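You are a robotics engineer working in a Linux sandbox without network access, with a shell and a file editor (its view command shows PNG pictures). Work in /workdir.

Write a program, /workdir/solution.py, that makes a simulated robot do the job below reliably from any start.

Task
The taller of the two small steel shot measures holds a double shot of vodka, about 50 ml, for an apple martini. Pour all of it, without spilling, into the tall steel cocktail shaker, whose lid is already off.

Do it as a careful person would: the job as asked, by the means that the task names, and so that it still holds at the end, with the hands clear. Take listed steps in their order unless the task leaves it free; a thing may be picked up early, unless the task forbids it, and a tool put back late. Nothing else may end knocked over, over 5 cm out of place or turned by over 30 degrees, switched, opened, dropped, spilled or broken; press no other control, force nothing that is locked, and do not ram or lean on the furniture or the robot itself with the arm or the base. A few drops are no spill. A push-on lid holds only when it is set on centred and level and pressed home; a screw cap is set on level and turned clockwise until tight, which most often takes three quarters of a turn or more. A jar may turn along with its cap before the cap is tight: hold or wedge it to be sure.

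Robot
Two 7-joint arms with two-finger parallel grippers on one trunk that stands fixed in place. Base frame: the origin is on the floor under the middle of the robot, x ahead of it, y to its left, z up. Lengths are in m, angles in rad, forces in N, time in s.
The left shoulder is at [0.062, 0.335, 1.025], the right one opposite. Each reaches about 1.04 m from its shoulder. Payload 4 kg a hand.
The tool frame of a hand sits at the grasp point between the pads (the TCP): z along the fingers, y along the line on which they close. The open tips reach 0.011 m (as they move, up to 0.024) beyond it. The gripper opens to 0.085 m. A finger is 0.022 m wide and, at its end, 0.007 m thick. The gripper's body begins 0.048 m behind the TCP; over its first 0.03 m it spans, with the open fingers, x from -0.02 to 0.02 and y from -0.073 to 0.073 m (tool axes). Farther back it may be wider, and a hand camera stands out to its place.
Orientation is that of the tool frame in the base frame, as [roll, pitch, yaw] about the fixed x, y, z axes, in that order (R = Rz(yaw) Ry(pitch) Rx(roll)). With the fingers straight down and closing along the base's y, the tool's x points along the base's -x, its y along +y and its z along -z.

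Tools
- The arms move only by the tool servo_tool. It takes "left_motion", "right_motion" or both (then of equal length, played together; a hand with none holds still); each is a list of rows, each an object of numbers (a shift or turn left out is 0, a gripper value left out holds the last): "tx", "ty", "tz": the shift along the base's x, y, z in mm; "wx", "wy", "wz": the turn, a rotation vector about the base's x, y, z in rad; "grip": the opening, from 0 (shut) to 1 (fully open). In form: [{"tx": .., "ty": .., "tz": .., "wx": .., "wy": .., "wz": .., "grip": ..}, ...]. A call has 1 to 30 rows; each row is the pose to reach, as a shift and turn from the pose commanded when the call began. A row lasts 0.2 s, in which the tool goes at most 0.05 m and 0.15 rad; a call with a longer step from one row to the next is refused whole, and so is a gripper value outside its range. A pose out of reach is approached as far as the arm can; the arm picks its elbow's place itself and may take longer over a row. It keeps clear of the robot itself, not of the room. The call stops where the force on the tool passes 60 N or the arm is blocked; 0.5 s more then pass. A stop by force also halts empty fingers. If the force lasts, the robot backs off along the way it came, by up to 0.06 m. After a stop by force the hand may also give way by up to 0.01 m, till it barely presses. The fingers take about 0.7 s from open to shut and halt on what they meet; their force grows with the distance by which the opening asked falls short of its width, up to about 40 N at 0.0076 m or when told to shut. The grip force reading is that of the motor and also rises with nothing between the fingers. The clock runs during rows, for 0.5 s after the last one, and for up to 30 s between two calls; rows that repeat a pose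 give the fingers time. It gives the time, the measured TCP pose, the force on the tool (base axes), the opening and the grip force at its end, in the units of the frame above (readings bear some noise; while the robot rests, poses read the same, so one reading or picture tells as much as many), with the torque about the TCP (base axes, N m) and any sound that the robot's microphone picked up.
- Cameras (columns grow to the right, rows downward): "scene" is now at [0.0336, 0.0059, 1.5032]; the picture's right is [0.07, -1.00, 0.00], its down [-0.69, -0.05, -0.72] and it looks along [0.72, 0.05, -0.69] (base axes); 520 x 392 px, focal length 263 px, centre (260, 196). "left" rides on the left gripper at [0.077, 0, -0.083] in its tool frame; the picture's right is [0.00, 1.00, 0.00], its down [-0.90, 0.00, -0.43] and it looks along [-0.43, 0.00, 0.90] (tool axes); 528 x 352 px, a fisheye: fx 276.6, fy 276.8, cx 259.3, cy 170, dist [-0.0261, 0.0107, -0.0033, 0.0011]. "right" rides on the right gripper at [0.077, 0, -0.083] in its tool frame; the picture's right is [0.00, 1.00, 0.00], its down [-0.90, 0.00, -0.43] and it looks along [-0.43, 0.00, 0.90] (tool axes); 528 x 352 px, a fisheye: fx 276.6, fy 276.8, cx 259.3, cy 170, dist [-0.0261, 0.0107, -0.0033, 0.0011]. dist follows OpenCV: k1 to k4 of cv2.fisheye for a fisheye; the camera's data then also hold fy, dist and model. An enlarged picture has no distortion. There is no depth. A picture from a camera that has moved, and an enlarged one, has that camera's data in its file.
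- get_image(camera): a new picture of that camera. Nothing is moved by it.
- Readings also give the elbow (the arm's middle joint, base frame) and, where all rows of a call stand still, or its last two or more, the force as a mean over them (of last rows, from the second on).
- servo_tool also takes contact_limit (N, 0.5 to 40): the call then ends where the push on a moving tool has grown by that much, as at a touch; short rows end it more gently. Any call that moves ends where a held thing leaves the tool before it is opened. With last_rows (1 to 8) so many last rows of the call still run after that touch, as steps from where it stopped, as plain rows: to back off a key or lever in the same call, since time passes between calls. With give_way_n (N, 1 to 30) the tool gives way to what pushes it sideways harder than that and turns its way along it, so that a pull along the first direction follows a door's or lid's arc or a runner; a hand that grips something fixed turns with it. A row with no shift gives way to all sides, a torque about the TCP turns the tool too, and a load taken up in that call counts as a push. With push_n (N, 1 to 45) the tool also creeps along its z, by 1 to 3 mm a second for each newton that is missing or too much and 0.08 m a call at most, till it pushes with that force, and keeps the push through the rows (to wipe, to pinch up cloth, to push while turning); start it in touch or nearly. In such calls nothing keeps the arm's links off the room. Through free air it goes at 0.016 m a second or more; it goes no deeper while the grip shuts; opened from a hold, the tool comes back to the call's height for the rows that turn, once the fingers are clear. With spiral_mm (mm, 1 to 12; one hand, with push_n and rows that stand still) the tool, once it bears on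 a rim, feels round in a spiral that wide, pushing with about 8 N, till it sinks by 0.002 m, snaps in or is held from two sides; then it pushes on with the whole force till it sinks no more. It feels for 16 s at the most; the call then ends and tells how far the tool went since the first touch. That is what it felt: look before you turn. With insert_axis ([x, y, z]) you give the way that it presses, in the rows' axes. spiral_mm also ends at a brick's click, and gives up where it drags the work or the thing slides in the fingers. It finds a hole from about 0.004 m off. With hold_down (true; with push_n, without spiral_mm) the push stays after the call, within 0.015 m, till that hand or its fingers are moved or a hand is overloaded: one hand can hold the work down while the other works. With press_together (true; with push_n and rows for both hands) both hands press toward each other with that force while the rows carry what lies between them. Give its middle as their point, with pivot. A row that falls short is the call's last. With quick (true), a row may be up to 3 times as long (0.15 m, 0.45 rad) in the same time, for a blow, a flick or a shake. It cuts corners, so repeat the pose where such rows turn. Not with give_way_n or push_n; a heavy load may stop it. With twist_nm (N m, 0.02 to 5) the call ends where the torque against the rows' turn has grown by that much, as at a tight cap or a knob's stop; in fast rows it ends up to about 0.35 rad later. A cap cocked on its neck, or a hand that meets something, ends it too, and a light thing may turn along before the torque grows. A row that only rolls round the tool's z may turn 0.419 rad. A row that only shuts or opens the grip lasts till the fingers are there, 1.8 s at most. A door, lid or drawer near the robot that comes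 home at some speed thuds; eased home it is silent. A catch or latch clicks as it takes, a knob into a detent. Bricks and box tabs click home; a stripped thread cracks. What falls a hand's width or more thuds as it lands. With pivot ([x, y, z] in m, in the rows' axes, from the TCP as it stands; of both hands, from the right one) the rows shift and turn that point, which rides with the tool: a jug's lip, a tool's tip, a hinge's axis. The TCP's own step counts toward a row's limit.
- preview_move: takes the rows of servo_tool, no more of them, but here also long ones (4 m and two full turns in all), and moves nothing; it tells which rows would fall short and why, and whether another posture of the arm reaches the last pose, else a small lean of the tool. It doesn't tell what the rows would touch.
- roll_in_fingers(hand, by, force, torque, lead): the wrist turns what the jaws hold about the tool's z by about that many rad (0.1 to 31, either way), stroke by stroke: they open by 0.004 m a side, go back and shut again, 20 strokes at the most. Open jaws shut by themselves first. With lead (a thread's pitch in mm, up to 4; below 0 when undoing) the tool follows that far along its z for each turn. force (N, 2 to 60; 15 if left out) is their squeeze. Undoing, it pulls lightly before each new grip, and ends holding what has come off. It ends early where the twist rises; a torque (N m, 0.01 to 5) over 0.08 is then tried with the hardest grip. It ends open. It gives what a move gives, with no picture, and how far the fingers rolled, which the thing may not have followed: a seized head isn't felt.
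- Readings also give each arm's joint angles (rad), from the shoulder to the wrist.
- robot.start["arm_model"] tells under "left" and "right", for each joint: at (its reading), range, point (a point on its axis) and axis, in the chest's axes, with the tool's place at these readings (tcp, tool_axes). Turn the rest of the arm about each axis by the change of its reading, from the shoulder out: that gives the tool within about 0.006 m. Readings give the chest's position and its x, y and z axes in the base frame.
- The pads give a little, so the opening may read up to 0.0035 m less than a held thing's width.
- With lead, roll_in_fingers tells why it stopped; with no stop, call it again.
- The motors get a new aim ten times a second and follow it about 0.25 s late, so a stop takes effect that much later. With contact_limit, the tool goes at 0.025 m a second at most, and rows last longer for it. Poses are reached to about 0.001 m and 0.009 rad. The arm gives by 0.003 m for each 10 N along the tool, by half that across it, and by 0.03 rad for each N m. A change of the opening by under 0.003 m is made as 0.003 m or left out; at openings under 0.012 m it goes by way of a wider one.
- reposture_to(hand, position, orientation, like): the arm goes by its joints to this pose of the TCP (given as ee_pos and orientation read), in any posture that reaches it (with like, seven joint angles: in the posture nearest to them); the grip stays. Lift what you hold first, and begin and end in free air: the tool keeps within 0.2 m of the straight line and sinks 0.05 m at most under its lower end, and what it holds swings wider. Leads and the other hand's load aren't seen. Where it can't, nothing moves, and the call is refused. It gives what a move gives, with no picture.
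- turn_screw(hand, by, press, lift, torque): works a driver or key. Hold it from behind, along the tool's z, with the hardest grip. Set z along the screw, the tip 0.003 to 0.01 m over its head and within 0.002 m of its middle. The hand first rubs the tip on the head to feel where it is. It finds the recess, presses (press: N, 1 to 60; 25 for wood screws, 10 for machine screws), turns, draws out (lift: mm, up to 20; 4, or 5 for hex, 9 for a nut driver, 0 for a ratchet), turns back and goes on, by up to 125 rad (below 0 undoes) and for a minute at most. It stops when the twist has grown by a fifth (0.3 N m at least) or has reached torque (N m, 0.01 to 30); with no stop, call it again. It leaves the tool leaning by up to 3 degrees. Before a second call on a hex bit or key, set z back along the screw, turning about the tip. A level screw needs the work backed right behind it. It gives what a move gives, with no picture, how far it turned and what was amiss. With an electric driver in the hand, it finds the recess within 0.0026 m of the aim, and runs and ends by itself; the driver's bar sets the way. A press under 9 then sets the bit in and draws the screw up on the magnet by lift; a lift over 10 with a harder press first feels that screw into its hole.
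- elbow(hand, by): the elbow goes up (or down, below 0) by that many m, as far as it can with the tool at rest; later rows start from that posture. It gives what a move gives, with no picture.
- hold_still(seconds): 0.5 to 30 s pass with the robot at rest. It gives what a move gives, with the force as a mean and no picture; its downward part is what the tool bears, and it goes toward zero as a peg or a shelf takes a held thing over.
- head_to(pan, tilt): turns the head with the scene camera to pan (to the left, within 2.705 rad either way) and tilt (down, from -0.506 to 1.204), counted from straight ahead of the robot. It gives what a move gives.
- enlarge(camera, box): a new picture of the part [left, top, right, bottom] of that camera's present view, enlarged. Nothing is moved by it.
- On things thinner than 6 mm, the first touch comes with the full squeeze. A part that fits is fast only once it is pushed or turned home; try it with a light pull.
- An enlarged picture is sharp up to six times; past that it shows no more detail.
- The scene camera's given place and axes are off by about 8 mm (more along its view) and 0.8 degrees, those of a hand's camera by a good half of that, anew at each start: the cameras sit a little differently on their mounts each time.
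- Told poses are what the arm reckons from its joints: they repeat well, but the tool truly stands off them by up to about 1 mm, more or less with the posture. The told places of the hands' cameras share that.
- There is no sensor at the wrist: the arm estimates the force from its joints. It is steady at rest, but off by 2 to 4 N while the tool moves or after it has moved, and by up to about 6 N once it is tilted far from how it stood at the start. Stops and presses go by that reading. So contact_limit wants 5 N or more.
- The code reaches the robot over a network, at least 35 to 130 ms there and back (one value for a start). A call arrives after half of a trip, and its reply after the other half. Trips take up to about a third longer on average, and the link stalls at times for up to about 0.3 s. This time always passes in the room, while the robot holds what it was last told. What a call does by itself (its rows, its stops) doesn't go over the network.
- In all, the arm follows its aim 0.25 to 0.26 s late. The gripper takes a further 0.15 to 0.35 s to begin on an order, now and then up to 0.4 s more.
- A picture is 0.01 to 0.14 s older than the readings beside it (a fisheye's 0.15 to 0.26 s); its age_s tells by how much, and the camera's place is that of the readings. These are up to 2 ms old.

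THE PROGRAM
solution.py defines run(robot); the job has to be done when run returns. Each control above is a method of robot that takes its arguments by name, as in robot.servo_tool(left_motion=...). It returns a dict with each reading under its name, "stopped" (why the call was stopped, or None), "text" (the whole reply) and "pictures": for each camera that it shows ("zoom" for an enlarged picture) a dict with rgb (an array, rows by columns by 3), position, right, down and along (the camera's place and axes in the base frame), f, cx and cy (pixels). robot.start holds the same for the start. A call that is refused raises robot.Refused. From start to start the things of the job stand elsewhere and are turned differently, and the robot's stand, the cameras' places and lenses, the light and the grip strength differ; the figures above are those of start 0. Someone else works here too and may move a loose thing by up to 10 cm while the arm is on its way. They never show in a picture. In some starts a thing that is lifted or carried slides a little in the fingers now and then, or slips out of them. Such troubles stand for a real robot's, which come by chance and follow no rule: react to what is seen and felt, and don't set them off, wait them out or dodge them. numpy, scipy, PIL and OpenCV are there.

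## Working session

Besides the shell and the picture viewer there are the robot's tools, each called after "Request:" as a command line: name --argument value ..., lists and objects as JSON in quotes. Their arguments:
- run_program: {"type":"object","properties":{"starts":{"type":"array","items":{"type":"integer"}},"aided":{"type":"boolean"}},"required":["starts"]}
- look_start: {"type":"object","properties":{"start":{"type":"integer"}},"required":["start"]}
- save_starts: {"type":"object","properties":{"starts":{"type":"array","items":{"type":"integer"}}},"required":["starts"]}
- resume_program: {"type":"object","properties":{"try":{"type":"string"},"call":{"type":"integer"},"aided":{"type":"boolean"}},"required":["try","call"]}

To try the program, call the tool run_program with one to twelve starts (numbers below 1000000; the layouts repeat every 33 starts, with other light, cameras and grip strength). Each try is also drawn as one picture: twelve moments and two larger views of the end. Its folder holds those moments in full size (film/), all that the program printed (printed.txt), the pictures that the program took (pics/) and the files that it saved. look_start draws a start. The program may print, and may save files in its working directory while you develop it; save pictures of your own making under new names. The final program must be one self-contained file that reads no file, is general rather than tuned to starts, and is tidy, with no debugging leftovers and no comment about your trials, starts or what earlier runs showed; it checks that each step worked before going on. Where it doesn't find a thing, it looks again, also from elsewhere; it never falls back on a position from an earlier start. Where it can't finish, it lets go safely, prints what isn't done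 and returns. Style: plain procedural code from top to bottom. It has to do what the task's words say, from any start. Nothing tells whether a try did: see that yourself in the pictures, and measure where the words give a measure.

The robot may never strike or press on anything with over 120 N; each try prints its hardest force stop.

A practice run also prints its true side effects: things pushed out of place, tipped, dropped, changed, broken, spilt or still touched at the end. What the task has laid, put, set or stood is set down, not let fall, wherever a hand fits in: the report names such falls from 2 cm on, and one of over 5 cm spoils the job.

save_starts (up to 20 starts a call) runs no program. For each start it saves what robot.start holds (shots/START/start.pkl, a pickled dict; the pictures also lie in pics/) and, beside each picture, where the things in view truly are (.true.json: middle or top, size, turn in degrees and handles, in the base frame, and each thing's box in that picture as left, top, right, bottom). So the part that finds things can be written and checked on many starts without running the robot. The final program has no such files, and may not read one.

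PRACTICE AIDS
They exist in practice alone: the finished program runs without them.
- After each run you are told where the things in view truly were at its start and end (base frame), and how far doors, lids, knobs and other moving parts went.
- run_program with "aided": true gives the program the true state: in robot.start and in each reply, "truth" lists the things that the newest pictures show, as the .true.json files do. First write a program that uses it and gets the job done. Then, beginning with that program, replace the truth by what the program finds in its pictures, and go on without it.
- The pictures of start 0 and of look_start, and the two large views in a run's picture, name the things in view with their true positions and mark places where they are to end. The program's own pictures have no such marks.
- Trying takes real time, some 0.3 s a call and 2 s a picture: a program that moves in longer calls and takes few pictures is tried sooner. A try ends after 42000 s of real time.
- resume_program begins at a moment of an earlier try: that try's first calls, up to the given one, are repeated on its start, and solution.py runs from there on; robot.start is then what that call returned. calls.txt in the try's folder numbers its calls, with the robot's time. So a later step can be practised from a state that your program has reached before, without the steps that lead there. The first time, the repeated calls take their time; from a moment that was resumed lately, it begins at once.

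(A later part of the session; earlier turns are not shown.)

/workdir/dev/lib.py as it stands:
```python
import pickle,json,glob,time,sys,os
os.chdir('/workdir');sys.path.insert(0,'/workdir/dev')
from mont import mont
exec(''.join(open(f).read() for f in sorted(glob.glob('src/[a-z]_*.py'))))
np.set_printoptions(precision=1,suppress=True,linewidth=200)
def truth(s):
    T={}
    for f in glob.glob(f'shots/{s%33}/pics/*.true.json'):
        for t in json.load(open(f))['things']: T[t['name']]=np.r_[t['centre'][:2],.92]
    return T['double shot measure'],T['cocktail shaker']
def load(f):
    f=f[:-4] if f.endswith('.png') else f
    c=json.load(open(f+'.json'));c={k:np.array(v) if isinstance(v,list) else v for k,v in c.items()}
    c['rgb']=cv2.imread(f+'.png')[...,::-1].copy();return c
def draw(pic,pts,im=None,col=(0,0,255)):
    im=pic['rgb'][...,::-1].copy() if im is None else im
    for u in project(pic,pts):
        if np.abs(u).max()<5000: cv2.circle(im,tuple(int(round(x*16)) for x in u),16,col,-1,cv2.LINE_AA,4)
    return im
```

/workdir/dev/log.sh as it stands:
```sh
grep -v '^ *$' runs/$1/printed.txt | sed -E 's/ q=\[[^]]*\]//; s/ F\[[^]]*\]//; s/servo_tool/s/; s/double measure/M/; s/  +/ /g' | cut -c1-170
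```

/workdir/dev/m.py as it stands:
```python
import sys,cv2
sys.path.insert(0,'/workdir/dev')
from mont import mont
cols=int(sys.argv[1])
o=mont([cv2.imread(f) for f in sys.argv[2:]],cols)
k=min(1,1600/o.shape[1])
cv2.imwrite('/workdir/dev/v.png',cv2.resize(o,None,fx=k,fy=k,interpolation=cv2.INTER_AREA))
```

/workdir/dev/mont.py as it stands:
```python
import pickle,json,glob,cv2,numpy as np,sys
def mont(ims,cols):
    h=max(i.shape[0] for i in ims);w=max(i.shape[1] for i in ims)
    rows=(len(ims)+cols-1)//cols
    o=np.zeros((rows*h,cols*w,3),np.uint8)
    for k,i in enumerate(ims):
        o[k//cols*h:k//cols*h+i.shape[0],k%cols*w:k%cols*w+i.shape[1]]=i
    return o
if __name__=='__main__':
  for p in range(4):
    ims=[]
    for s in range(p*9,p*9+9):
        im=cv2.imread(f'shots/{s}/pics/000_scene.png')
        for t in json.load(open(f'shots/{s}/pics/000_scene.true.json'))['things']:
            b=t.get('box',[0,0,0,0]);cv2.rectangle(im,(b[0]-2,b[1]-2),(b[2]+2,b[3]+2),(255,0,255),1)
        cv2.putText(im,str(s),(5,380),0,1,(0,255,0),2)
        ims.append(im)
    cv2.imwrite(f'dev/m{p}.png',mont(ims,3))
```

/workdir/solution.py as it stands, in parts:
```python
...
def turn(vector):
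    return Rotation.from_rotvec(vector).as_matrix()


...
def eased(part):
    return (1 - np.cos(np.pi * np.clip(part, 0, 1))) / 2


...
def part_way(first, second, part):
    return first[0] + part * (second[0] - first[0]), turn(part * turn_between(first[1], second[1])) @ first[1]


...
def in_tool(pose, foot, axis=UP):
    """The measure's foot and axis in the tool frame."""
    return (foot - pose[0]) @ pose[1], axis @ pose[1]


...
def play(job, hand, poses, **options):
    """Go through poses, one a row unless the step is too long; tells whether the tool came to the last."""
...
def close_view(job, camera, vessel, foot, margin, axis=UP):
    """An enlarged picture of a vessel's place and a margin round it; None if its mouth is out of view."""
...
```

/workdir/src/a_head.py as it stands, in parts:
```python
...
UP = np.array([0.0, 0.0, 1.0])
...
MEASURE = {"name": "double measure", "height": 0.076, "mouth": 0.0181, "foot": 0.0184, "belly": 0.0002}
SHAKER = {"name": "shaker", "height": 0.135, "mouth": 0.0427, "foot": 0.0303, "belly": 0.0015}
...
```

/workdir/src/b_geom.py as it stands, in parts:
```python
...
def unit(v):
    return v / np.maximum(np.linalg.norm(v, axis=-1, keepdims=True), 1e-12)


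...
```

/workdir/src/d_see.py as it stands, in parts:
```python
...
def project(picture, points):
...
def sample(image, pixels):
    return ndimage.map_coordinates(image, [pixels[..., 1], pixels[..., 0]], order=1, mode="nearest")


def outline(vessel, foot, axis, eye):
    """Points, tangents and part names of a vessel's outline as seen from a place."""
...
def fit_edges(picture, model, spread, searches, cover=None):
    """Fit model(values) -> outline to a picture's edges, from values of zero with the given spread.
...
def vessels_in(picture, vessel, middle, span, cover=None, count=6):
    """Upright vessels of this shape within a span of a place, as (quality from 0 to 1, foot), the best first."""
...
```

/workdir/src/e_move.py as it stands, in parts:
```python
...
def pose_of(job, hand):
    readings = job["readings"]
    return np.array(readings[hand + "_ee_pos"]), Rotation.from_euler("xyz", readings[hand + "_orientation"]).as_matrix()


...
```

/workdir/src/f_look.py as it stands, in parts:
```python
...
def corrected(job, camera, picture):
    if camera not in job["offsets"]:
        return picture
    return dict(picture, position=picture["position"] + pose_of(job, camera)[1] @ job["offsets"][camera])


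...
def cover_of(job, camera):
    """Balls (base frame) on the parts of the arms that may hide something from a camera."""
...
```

View /workdir/dev/v.png

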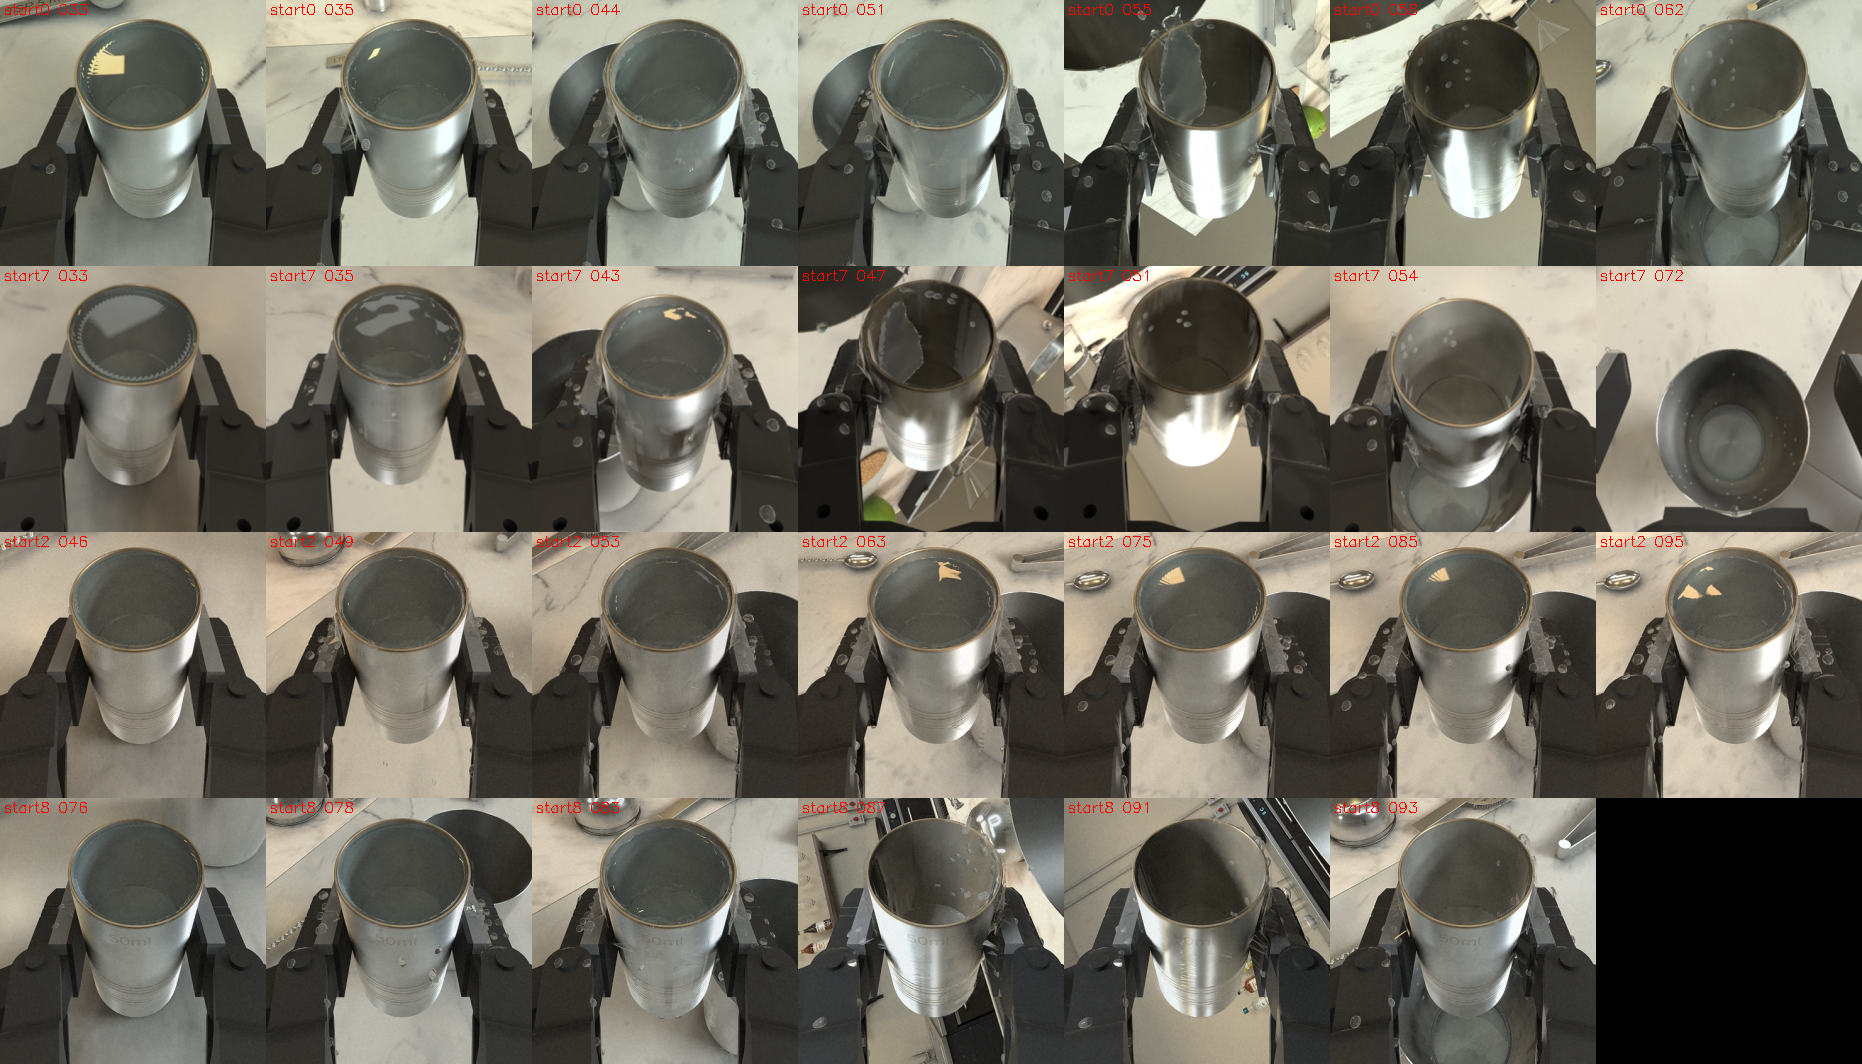

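```bash
cd /workdir && bash dev/log.sh 011_start8 | grep -v -e 'held_in d \[0. 0. 0' -e 's\[1\]' | head -150; cat > dev/fits.py <<'E'
exec(open('/workdir/dev/lib.py').read())
# fits.py S|M run:call ...
V=SHAKER if sys.argv[1]=='S' else MEASURE
ims=[]
for a in sys.argv[2:]:
    run,n=a.split(':')
    L=pickle.load(open(f'runs/{run}/log.pkl','rb'))
    files=[f for f in sorted(glob.glob(f'runs/{run}/pics/*.png')) if '/000_' not in f][-len(L):]
    st=pickle.load(open('shots/0/start.pkl','rb'))
    for e,f in zip(L,files):
        if e['n']!=int(n): continue
        p=load(f);cam=e['kw']['camera'];job=dict(e,start=st);p=corrected(job,cam,p)
        t=e['shaker' if V is SHAKER else 'measure']
        if t is None: t=truth(int(run.split('start')[1]))[V is SHAKER]
        cov=cover_of(job,cam)
        r=vessels_in(p,V,t,.035,cov,4);print(a,f,[(round(float(q),2),(x-t)*1000) for q,x in r])
        foot=r[0][1] if r else t
        v,parts,seen,on=fit_edges(p,lambda v:outline(V,foot+v,UP,p['position']),[.02,.02,.006],[V['mouth']*.04]*2,cov)
        pts=outline(V,foot+v,UP,p['position'])[0]
        im=draw(p,pts[on&seen],col=(0,255,0));im=draw(p,pts[~on&seen],im);im=draw(p,pts[~seen],im,(255,0,0));ims.append(im)
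o=mont(ims,3);cv2.imwrite('dev/v.png',o)
E
python3 dev/fits.py S 011_start2:46 011_start2:55 011_start2:51 011_start2:48 011_start0:37 011_start7:36
```

```text
 #1 reposture_to[0] t=8.2 left [0.0861, 0.6866, 1.2411] open 0.0851 
 #2 reposture_to[0] t=16.3 right [0.0504, -0.6871, 1.2411] open 0.0851 
 #3 head_to[0] t=17.5 left [0.0864, 0.6867, 1.2409] open 0.0851 
vessels_in #4 M [0.95, 0.61, 0.58]
vessels_in #5 M [0.77, 0.27, 0.24]
seen_at scene M [0.8615 0.0435 0.92 ] err [-1.5 -9.5 0. ]
vessels_in #6 shaker [0.92, 0.44, 0.42]
vessels_in #7 shaker [0.64, 0.16, 0.15]
seen_at scene shaker None
vessels_in #8 shaker [0.24, 0.2, 0.17]
seen_at scene shaker None
vessels_in #9 shaker [0.18, 0.12]
seen_at scene shaker None
 #10 head_to[0] t=21.4 left [0.0865, 0.6867, 1.2409] open 0.0851 
vessels_in #11 shaker [0.79, 0.44, 0.42]
vessels_in #12 shaker [0.6, 0.24, 0.22]
seen_at scene shaker None
vessels_in #13 shaker [0.32, 0.26, 0.21]
seen_at scene shaker None
vessels_in #14 shaker [0.17, 0.17, 0.17]
seen_at scene shaker None
 #15 head_to[0] t=24.8 left [0.0864, 0.6867, 1.2409] open 0.0851 
vessels_in #16 shaker [0.9, 0.4, 0.37]
vessels_in #17 shaker [0.62, 0.14, 0.06]
seen_at scene shaker None
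vessels_in #18 shaker [0.23, 0.22, 0.13]
seen_at scene shaker None
vessels_in #19 shaker [0.22, 0.21, 0.19]
seen_at scene shaker None
 #20 head_to[0] t=28.5 left [0.0864, 0.6867, 1.2409] open 0.0851 
vessels_in #21 shaker [0.28, 0.28, 0.26]
 #22 head_to[0] t=31.7 left [0.0864, 0.6867, 1.2409] open 0.0851 
vessels_in #23 shaker [0.57, 0.41, 0.38]
vessels_in #24 shaker [0.27, 0.2, 0.18]
seen_at scene shaker None
vessels_in #25 shaker [0.25, 0.18, 0.17]
seen_at scene shaker None
vessels_in #26 shaker [0.18, 0.18, 0.18]
seen_at scene shaker None
 #27 reposture_to[0] t=36.2 left [0.6113, 0.4133, 1.3748] open 0.0851 
vessels_in #28 shaker [0.67, 0.57, 0.41]
vessels_in #29 shaker [0.33, 0.02, 0.0]
seen_at left shaker None
vessels_in #30 shaker [0.64, 0.07, 0.07]
seen_at left shaker None
vessels_in #31 shaker [0.28, 0.27, 0.19]
seen_at left shaker None
 #32 reposture_to[0] t=40.2 left [0.5622, 0.0888, 1.3751] open 0.0851 
vessels_in #33 shaker [0.58, 0.52, 0.3]
vessels_in #34 shaker [0.9, 0.1, 0.06]
seen_at left shaker [ 0.9421 -0.0023 0.92 ] err [-1.9 5.7 0. ]
 #35 reposture_to[0] t=44.3 left [0.3796, 0.1708, 1.241] open 0.0851 
 #36 reposture_to[0] t=49.1 left [0.0862, 0.6864, 1.2406] open 0.0851 
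 #37 reposture_to[0] t=57.9 right [0.375, -0.1614, 1.2405] open 0.0851 
 #38 reposture_to[0] t=66.9 right [0.7943, 0.0521, 1.1542] open 0.0851 cup [-161.4 -9.2 130.7] tilt 0 
 #39 preview every row is in reach
hover right cost 7.06 head -7 pitch 20
camera_offset [ 0.0017 -0.0015 0.0067]
vessels_in #41 M [1.0, 0.26, 0.24]
seen_at right M [0.865 0.0503 0.9186] err [ 2. -2.7 -1.4]
vessels_in #42 shaker [0.8, 0.28, 0.22]
seen_at right shaker [ 0.9467 -0.0104 0.9182] err [ 2.7 -2.4 -1.8]
 #43 s[7] t=70.4 right [0.8027, 0.058, 1.0817] open 0.0851 cup [-95.8 -2.7 98.9] tilt 0 
vessels_in #44 M [0.98, 0.34, 0.18]
seen_at right M [0.8649 0.0513 0.9192] err [ 1.9 -1.7 -0.8]
vessels_in #45 shaker [0.8, 0.25, 0.13]
seen_at right shaker [ 0.9469 -0.0095 0.9194] err [ 2.9 -1.5 -0.6]
 #46 s[7] t=73.1 right [0.8075, 0.0583, 0.9939] open 0.0851 cup [-14.4 -1.5 64.7] tilt 0 
vessels_in #47 M [0.97, 0.25, 0.1]
seen_at right M [0.8655 0.0515 0.919 ] err [ 2.5 -1.5 -1. ]
vessels_in #48 shaker [0.37, 0.29, 0.23]
seen_at right shaker None
vessels_in #49 shaker [0.43, 0.39, 0.28]
seen_at right shaker None
vessels_in #50 shaker [0.33, 0.22, 0.22]
seen_at right shaker None
 #51 head_to[0] t=76.7 right [0.8076, 0.0581, 0.9943] open 0.0851 cup [-14.7 -1.6 64.8] tilt 0 
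vessels_in #53 shaker [0.66, 0.27, 0.15]
seen_at scene shaker [ 0.9419 -0.0185 0.9192] err [ -2.1 -10.5 -0.8]
 #54 s[6] t=79.0 right [0.8588, 0.0531, 0.9634] open 0.0851 cup [-3.7 -0.4 5.8] tilt 0 
vessels_in #55 M [1.0, 0.31, 0.26]
seen_at right M [0.8652 0.0511 0.9186] err [ 2.2 -1.9 -1.4]
 #56 s[2] t=80.3 right [0.8574, 0.0521, 0.9636] open 0.0851 cup [-3.4 -1.6 7.1] tilt 0 
vessels_in #57 M [1.0, 0.34, 0.29]
seen_at right M [0.8655 0.0518 0.92 ] err [ 2.5 -1.2 0. ]
 #58 s[2] t=81.7 right [0.858, 0.0524, 0.9647] open 0.0851 cup [-4.6 -1.2 6.9] tilt 0 
vessels_in #59 M [1.0, 0.25, 0.23]
seen_at right M [0.8652 0.0519 0.9199] err [ 2.2 -1.1 -0.1]
reach_around True
 #60 s[3] t=84.0 right [0.8581, 0.0522, 0.9645] open 0.0473 cup [-4.5 -1.4 6.7] tilt 0 
 #68 s[9] t=94.2 right [0.8578, 0.0519, 1.1212] open 0.0367 cup [-4. 0.2 7.1] tilt 0 
lift True
vessels_in #70 shaker [0.92, 0.0, 0.0]
seen_at right shaker [ 0.9473 -0.0105 0.9173] err [ 3.3 -2.5 -2.7]
 #71 preview every row is in reach
choose_pour [ 8. -70.]
 #72 s[5] t=97.0 right [0.908, 0.0499, 1.1213] open 0.0367 cup [-4.2 -0.4 6.9] tilt 0 
vessels_in #74 shaker [0.95, 0.0, 0.0]
seen_at right shaker [ 0.9464 -0.0093 0.9182] err [ 2.4 -1.3 -1.8]
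 #75 s[23] t=103.6 right [0.9471, 0.027, 1.104] open 0.0367 cup [-5. -0.1 7.9] tilt 89 
 #77 s[6] t=106.5 right [0.9475, 0.016, 1.1069] open 0.0367 cup [-4.5 -0. 7.9] tilt 115 
 #78 hold_still[0] t=109.6 right [0.9475, 0.0159, 1.1069] open 0.0367 cup [-4.6 0. 7.9] tilt 115 
 #80 s[21] t=114.7 right [0.9359, -0.0058, 1.1211] open 0.0367 cup [-4. -0.1 6.9] tilt 0 
pour True
 #82 s[2] t=116.0 right [0.9361, -0.0062, 1.121] open 0.0367 cup [-4. -0.5 6.7] tilt 0 
lift True
 #84 s[7] t=118.2 right [0.8575, 0.0528, 1.1203] open 0.0367 cup [-4. 0.1 7.4] tilt 0 
 #86 s[9] t=121.1 right [0.8585, 0.0512, 0.9775] open 0.0367 cup [-4.3 -0.4 7.4] tilt 0 
 #88 s[17] t=124.5 right [0.8581, 0.0522, 0.9646] open 0.0367 cup [-4.6 -0.4 6.8] tilt 0 stopped in row 13 (right hand): the force on the tool changed by as much as was a
 #89 s[6] t=126.7 right [0.858, 0.0523, 0.9642] open 0.0595 cup [-3.8 -0.5 7.7] tilt 0 
put_back None
 #90 s[10] t=129.4 right [0.8583, 0.0525, 1.1602] open 0.0595 cup [-188.2 -0.1 74.1] tilt 0 
vessels_in #92 M [0.87, 0.36, 0.11]
seen_at right M [0.8652 0.0491 0.9167] err [ 1.2 -2.9 -3.3]
Done: the vodka is in the shaker and the measure stands again.
 #93 preview right hand would fall short: row 4 (row 4: joint 4, 7 at its end (1 is at the shoulder); short by 0.006 m and 0.035 rad; no clear posture reaches the last po
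 #94 s[9] t=133.9 right [0.9643, -0.0136, 1.1194] open 0.0851 cup [-188.1 -52.6 -47.7] tilt 0 
real time 270
011_start2:46 runs/011_start2/pics/054_zoom.png [(0.35, array([-28.3,  -2.2,  -0.3])), (0.15, array([43.7, 13.7,  0.2])), (0.0, array([37.6, 67.5,  0. ])), (0.0, array([-65.9, -13.8,   2.7]))]
011_start2:55 runs/011_start2/pics/064_zoom.png [(0.28, array([86. , 39.3,  0.1])), (0.18, array([-15.5, -17.5,   0.2])), (0.0, array([-5.1, 76. ,  0. ])), (0.0, array([-44.7, -62.5,  -0.1]))]
011_start2:51 runs/011_start2/pics/059_zoom.png [(0.86, array([ 1. ,  2. , -3.8])), (0.25, array([84.6, 78.4,  0.5])), (0.0, array([-35. ,  63.2,   0. ])), (0.0, array([-77.7,  29. ,   0. ]))]
011_start2:48 runs/011_start2/pics/056_zoom.png [(0.0, array([54.7, 16.2,  0. ])), (0.0, array([-63.1,  15.8,   0.2])), (0.0, array([ 0.5, 34.9,  0.7])), (0.0, array([-50.6, -37.1,   0.2]))]
011_start0:37 runs/011_start0/pics/044_zoom.png [(0.0, array([ 26. , -36.8,   0.1])), (0.0, array([-43.9,  14.7,   0.2])), (0.0, array([-35. , -21.2,   0.4])), (0.0, array([-86.3,  13.1,   0. ]))]
011_start7:36 runs/011_start7/pics/044_zoom.png [(1.0, array([-16.8,  -4.7,  -0.2])), (0.02, array([ 3.8, 33.8,  0.2])), (0.0, array([-57.9,  10.8,  -0.2])), (0.0, array([ 18.9, -49.1,  -0.4]))]
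```

View /workdir/dev/v.png

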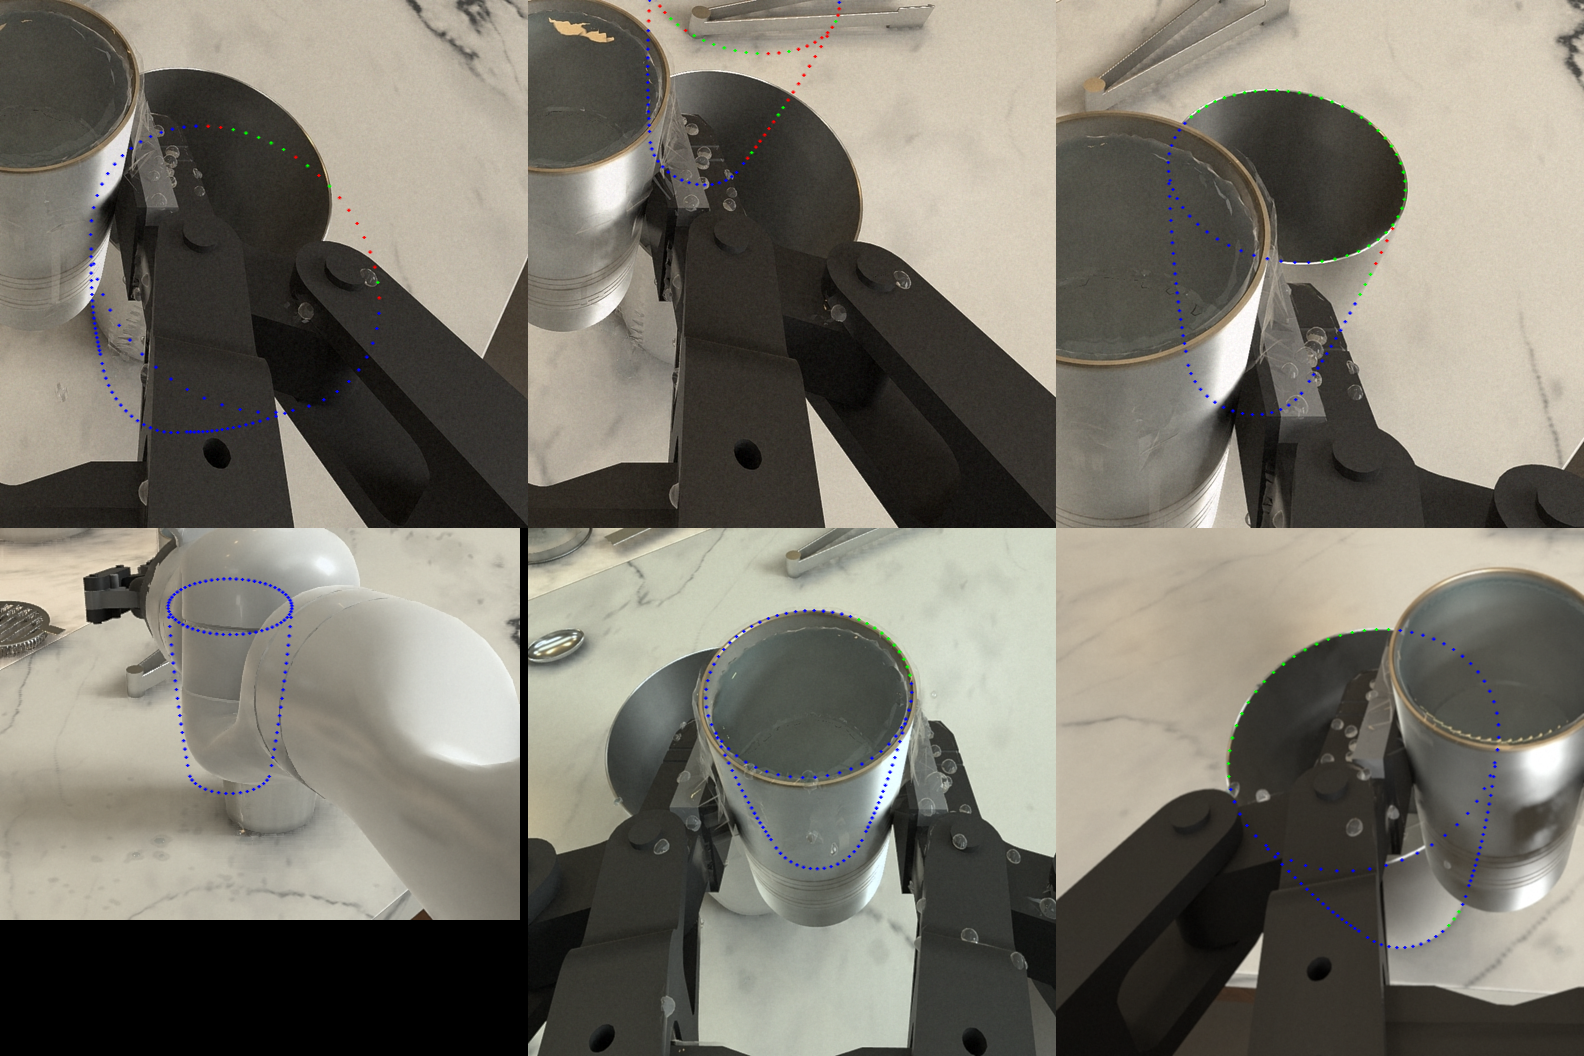

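```bash
cd /workdir && sed -i 's/t=e\[.shaker. if V is SHAKER else .measure.\]/t=e.get("shaker" if V is SHAKER else "measure")/' dev/fits.py && python3 dev/fits.py S 011_start8:7 011_start8:12 011_start8:48 ; cp dev/v.png dev/v1.png; python3 dev/fits.py M 011_start2:4 011_start2:10 011_start8:5; python3 dev/m.py 1 dev/v1.png dev/v.png; bash dev/log.sh 011_start2 | sed -n 4,14p
```

```text
011_start8:7 runs/011_start8/pics/009_zoom.png [(0.64, array([-2.1, -9. , -2. ])), (0.29, array([ 0.2, 67.2, -0.9])), (0.16, array([39. , 15. ,  0.5])), (0.12, array([-87.6,   1.7,  -0.5]))]
011_start8:12 runs/011_start8/pics/014_zoom.png [(0.62, array([ -7.4, -13.6,  -2.7])), (0.19, array([32.4,  3.8, -0.1])), (0.16, array([-24.8, -80.2,   0.4])), (0.05, array([-78.6,  -7.3,   0.2]))]
011_start8:48 runs/011_start8/pics/055_zoom.png [(0.37, array([ 88.7, -11.4,   0.5])), (0.29, array([-6. , -6.5,  1.8])), (0.23, array([-92.3,  37.9,   4.7])), (0.23, array([ 55.7, -28.8,   3.4]))]
011_start2:4 runs/011_start2/pics/006_scene.png [(0.85, array([ 4.3, -5.1,  0. ])), (0.5, array([43.1,  0.2, -1.7])), (0.41, array([37.6,  9.7,  0.2])), (0.12, array([-52. ,  -2.8,  -0.2]))]
011_start2:10 runs/011_start2/pics/012_zoom.png [(0.67, array([-8.9, -7.1,  0.6])), (0.47, array([18.9, -0.9,  0.5])), (0.1, array([-21.6,  46.9,   0.1])), (0.07, array([-56.4,  -7.1,   0.1]))]
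011_start8:5 runs/011_start8/pics/007_zoom.png [(0.77, array([-1.5, -9.5, -1.6])), (0.25, array([31.3, 11. ,  0.1])), (0.21, array([-55. , -44. ,   0.3])), (0.2, array([-27.7, -43.5,   0.5]))]
vessels_in #4 M [0.85, 0.55, 0.48]
vessels_in #5 M [0.65, 0.34, 0.22]
seen_at scene M None
vessels_in #6 M [0.3, 0.24, 0.19]
seen_at scene M None
vessels_in #7 M [0.38, 0.35, 0.23]
seen_at scene M None
 #8 head_to[0] t=20.4 left [0.0869, 0.6864, 1.2407] open 0.0853 
vessels_in #9 M [0.85, 0.62, 0.55]
vessels_in #10 M [0.67, 0.35, 0.22]
seen_at scene M [0.8102 0.1029 0.92 ] err [-8.8 -7.1 0. ]
```

View /workdir/dev/v.png

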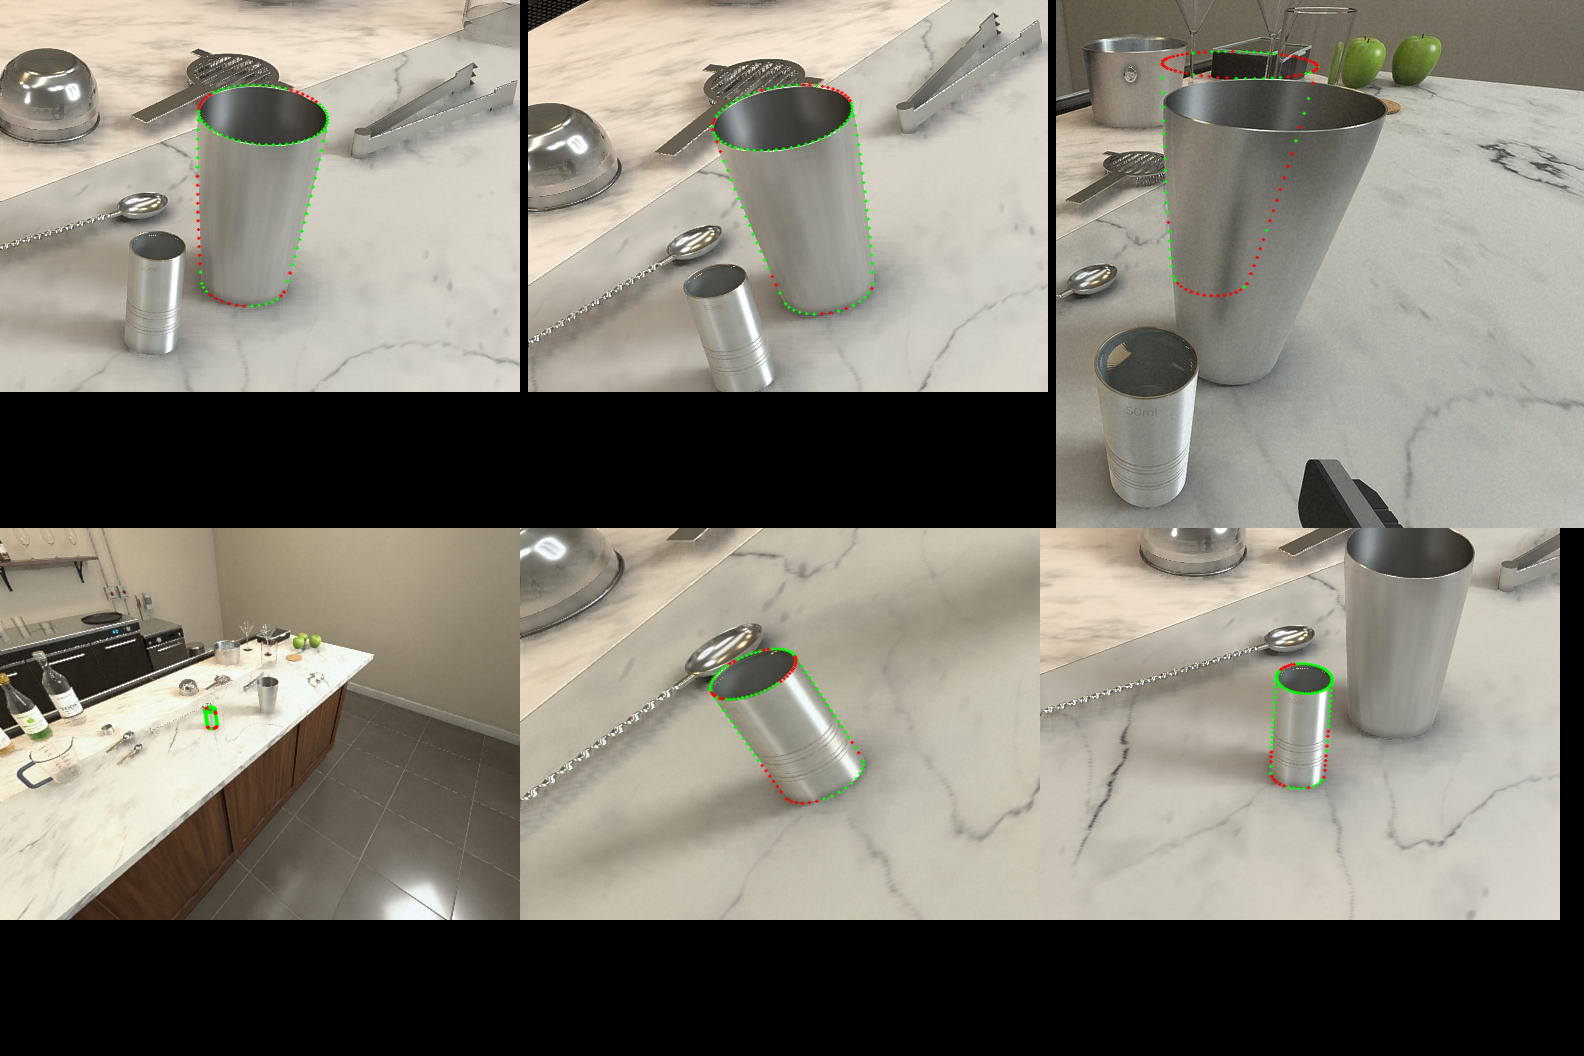

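```bash
cd /workdir && cat > dev/level.py <<'E'
exec(open('/workdir/dev/lib.py').read())
def unwrap(p,pose,held):
    def model(v): return outline(MEASURE,pose[0]+pose[1]@(held[0]+v),pose[1]@held[1],p['position'])
    v,*_=fit_edges(p,model,[.002]*3,[.002,.0015,.001,.0005])
    ax=pose[1]@held[1];top=pose[0]+pose[1]@(held[0]+v)+.076*ax
    near=unit((p['position']-top)-((p['position']-top)@ax)*ax);side=np.cross(ax,near)
    a=np.radians(np.linspace(110,250,200));d=np.arange(-2,9,.1)/1000
    P=top+.0172*(np.outer(np.cos(a),near)+np.outer(np.sin(a),side))[None]-d[:,None,None]*ax
    u=project(p,P);im=np.stack([sample(p['rgb'][...,k].astype(float),u) for k in (2,1,0)],-1)
    return im,d
if __name__=='__main__':
  cols=[]
  for run in sys.argv[1:]:
    L=pickle.load(open(f'runs/{run}/log.pkl','rb'))
    files=[f for f in sorted(glob.glob(f'runs/{run}/pics/*.png')) if '/000_' not in f][-len(L):]
    ims=[];out=[]
    for e,f in zip(L,files):
        if e['name']=='enlarge' and e['held'] is not None and e['kw']['camera']!='scene' and not {'seen_at','pour'}&set(e['stage']):
            p=load(f);h=e['hand'];p=corrected(e,h,p);im,d=unwrap(p,pose_of(e,h),e['held'])
            c=np.log(im[...,2]/im[...,0]);prof=ndimage.gaussian_filter1d(np.median(c[:,50:150],1),2)
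            k0=np.argmax(prof[:40]);g=np.gradient(prof);base=np.median(prof[80:])
            k1=k0+np.argmax(prof[k0:]<base+.045)
            out.append('%.1f'%((d[k1]-d[k0])*1000))
            im=np.clip((im/np.median(im[60:],(0,1))-1)*220+100,0,255).astype(np.uint8);im=cv2.resize(im,(390,110));im[k0,:20]=(0,0,255);im[k1,:20]=(0,255,0);ims.append(im)
    print(run,out);cols.append(mont(ims[:8],1))
  cv2.imwrite('dev/v.png',mont(cols,4))
E
python3 dev/level.py 011_start0 011_start7 011_start2 010_start0
```

```text
011_start0 ['1.5', '3.9', '4.2', '4.0', '1.2', '1.5', '1.5']
011_start7 ['1.4', '4.0', '0.0', '3.0', '2.1', '2.8']
011_start2 ['1.3', '3.2', '3.6', '4.0', '1.9', '1.9', '3.8', '4.3', '3.6', '3.8']
010_start0 ['1.4', '3.5', '3.4', '2.6', '2.2', '3.9']
```

View /workdir/dev/v.png

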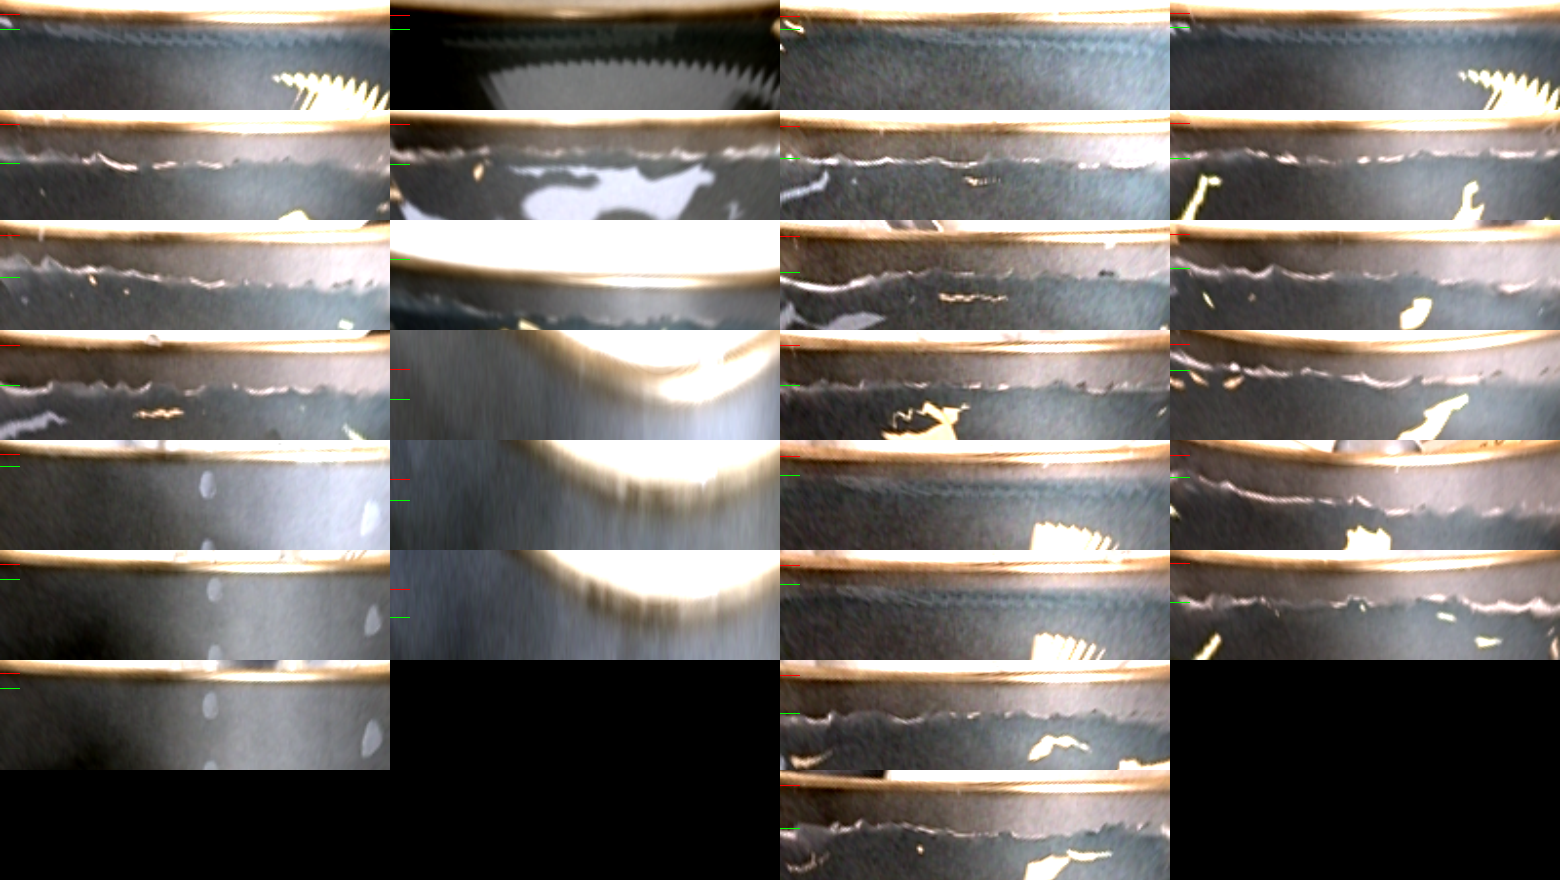

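```bash
cd /workdir && sed -n 22,28p runs/011_start0/calls.txt | cut -c1-120; cat > dev/x1.py <<'E'

np.set_printoptions(precision=3, suppress=True)
def level(job, tag):
    robot=job["robot"]; h=job["hand"]; held=job["held"]
    job["readings"]=robot.hold_still(seconds=4.0); pose=pose_of(job,h)
    p=close_view(job,h,dict(MEASURE,height=.002),pose[0]+pose[1]@(held[0]+.074*held[1]),0.004)
    def model(v):
        a,b,c=outline(MEASURE,pose[0]+pose[1]@(held[0]+v),pose[1]@held[1],p['position']);return a[:60],b[:60],c[:60]
    v,*_=fit_edges(p,model,[.001]*3,[.002,.0015,.001,.0005])
    ax=pose[1]@held[1];top=pose[0]+pose[1]@(held[0]+v)+.076*ax
    near=unit((p['position']-top)-((p['position']-top)@ax)*ax);side=np.cross(ax,near)
    a=np.radians(np.linspace(150,210,200));d=np.arange(-2,7,.02)/1000
    u=project(p,top+.0172*(np.outer(np.cos(a),near)+np.outer(np.sin(a),side))[None]-d[:,None,None]*ax)
    im=np.stack([sample(p['rgb'][...,k].astype(float),u) for k in (2,1,0)],-1)
    m=im.mean(1);prof=ndimage.gaussian_filter1d(np.log(m[:,2]/m[:,0]),4)
    k0=np.argmax(prof[:200]);g=ndimage.gaussian_filter1d(prof,5,order=1)
    lo=k0+np.argmin(prof[k0:k0+200]); k1=k0+np.argmax(prof[k0:]<prof[lo]+.08)
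    print("LEVEL",tag,"%.2f"%((d[k1]-d[k0])*1000+17.2*near[2]),"raw %.2f"%((d[k1]-d[k0])*1000),"t",job["readings"]["time"])
    cv2.imwrite("lv_%s.png"%tag,cv2.resize(np.clip((im/np.median(im[300:],(0,1))-1)*220+100,0,255).astype(np.uint8),(300,225)))
    p=close_view(job,h,MEASURE,pose[0]+pose[1]@held[0],0.025); cv2.imwrite("cup_%s.png"%tag,p["rgb"][...,::-1])
def mv(job,target,n,**o):
    now=pose_of(job,job["hand"]);play(job,job["hand"],[part_way(now,target,x) for x in eased(np.arange(1,n+1)/n)],**o)
def rp(job,target):
    h=job["hand"]
    job["readings"]=job["robot"].reposture_to(hand=h,position=target[0].tolist(),orientation=Rotation.from_matrix(target[1]).as_euler("xyz").tolist(),like=list(job["readings"][h+"_joint angles"]))
def run(robot):
    import pickle,base64
    st=pickle.loads(base64.b64decode(START))
    for p in st["pictures"].values(): p["rgb"]=np.zeros(p["rgb"],np.uint8)
    job={"robot":robot,"start":st,"readings":robot.start,"offsets":{"right":np.array([0.0018,0.005,0.0071])},"hand":"right"}
    P=pose_of(job,"right");job["held"]=in_tool(P,np.array([0.6098,0.2250,0.92]))
    level(job,"0")
    A=(P[0]+.16*UP,P[1]);A0=(P[0]+.01*UP,P[1]);B=(A[0]+[.11,-.28,0],turn(-.3*UP)@P[1])
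    kind,n=EXP
    go=lambda T:(rp(job,T) if n==0 else mv(job,T,abs(n),**({"quick":True} if n<0 else {})))
    if kind=="lift":
        go(A);level(job,"1")
        for _ in range(2): go(A0);go(A)
    else:
        mv(job,A,9);go(B);level(job,"1")
        for _ in range(2): go(A);go(B)
    level(job,"2")
E
cat > dev/xb.sh <<'E'
cd /workdir; cat src/[a-z]_*.py dev/$1.py > solution.py; echo "EXP=$2" >> solution.py
python3 - >> solution.py <<'F'
import pickle,base64
s=pickle.load(open('/workdir/shots/0/start.pkl','rb'))
for p in s['pictures'].values(): p['rgb']=p['rgb'].shape
print("START=%r"%base64.b64encode(pickle.dumps(s)))
F
E
bash dev/xb.sh x1 '("lift",9)'
```

```text
22 47.9 s servo_tool
23 49.2 s servo_tool
24 50.5 s servo_tool
25 51.7 s servo_tool
26 51.8 s enlarge
27 54.2 s servo_tool
28 54.3 s enlarge
```

Request:
resume_program --try "runs/011_start0" --call 25

```text
start 0: the program ran to its end; ended at 78 s after 14 calls; force stops 0; side effects: double measure is still touched; picture: runs/012_start0/film.png
truly, at the start (base frame, m): double shot measure middle [0.608, 0.225, 0.958], turned -130.0 degrees; cocktail shaker middle [0.79, -0.087, 0.988], turned -127.0 degrees
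truly, at the end (base frame, m): double shot measure middle [0.609, 0.224, 1.119], turned -129.0 degrees; cocktail shaker middle [0.79, -0.087, 0.988], turned -127.0 degrees; measuring teaspoon middle [0.646, 0.343, 0.923], turned -36.0 degrees; measuring tablespoon middle [0.711, 0.395, 0.925], turned -41.0 degrees; bar spoon middle [0.849, 0.198, 0.932], turned -50.0 degrees; measuring jug middle [0.564, 0.525, 0.974], turned -33.0 degrees; single shot measure middle [0.785, 0.467, 0.933], turned -55.0 degrees; lemon half middle [0.288, 0.751, 0.932], turned 95.0 degrees; side plate middle [0.322, 0.76, 0.93], turned -45.0 degrees; lemon half middle [0.346, 0.736, 0.932], turned -45.0 degrees; lemon half middle [0.331, 0.793, 0.932], turned 25.0 degrees
LEVEL 0 1.80 raw 1.80 t 56.3
LEVEL 1 1.80 raw 1.80 t 63.5
LEVEL 2 2.34 raw 2.34 t 77.8
```

```bash
cd /workdir && bash dev/xb.sh x1 '("carry",13)'
```

```text
(no output)
```

Request:
resume_program --try "runs/011_start0" --call 25

```text
start 0: the program ran to its end; ended at 85 s after 15 calls; force stops 0; side effects: double measure is still touched; picture: runs/013_start0/film.png
truly, at the start (base frame, m): double shot measure middle [0.608, 0.225, 0.958], turned -130.0 degrees; cocktail shaker middle [0.79, -0.087, 0.988], turned -127.0 degrees
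truly, at the end (base frame, m): double shot measure middle [0.72, -0.057, 1.118], turned -146.0 degrees; cocktail shaker middle [0.79, -0.087, 0.988], turned -127.0 degrees; bar spoon middle [0.849, 0.198, 0.932], turned -50.0 degrees; lemon half middle [0.288, 0.751, 0.932], turned 95.0 degrees; side plate middle [0.322, 0.76, 0.93], turned -45.0 degrees; lemon half middle [0.346, 0.736, 0.932], turned -45.0 degrees; lemon half middle [0.331, 0.793, 0.932], turned 25.0 degrees; ice tongs middle [1.112, -0.11, 0.931], turned -42.0 degrees; measuring teaspoon middle [0.646, 0.343, 0.923], turned -36.0 degrees
LEVEL 0 2.98 raw 2.98 t 56.3
LEVEL 1 2.82 raw 2.82 t 66.7
LEVEL 2 1.76 raw 1.70 t 84.5
```

```bash
cd /workdir && bash dev/xb.sh x1 '("carry",26)'
```

```text
(no output)
```

Request:
resume_program --try "runs/011_start0" --call 25

```text
start 0: the program ran to its end; ended at 98 s after 15 calls; force stops 0; side effects: double measure is still touched; something was spilt; picture: runs/014_start0/film.png
truly, at the start (base frame, m): double shot measure middle [0.608, 0.225, 0.958], turned -130.0 degrees; cocktail shaker middle [0.79, -0.087, 0.988], turned -127.0 degrees
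truly, at the end (base frame, m): double shot measure middle [0.719, -0.057, 1.119], turned -147.0 degrees; cocktail shaker middle [0.79, -0.087, 0.988], turned -127.0 degrees; bar spoon middle [0.849, 0.198, 0.932], turned -50.0 degrees; lemon half middle [0.288, 0.751, 0.932], turned 95.0 degrees; side plate middle [0.322, 0.76, 0.93], turned -45.0 degrees; lemon half middle [0.346, 0.736, 0.932], turned -45.0 degrees; lemon half middle [0.331, 0.793, 0.932], turned 25.0 degrees; ice tongs middle [1.112, -0.11, 0.931], turned -42.0 degrees; measuring teaspoon middle [0.646, 0.343, 0.923], turned -36.0 degrees
LEVEL 0 2.82 raw 2.82 t 56.3
LEVEL 1 2.84 raw 2.84 t 69.3
LEVEL 2 1.39 raw 1.40 t 97.3
```

```bash
cd /workdir && python3 - <<'E'
import cv2,sys,numpy as np
sys.path.insert(0,'dev');from mont import mont
rows=[]
for r in ('012','013','014'):
    a=[cv2.resize(cv2.imread(f'runs/{r}_start0/cup_{k}.png')[60:460,64:464],(340,340),interpolation=cv2.INTER_AREA) for k in '012']
    b=[cv2.resize(cv2.imread(f'runs/{r}_start0/lv_{k}.png'),(150,340)) for k in '012']
    rows.append(np.hstack(a+b))
cv2.imwrite('dev/v.png',np.vstack(rows))
E
```

```text
(no output)
```

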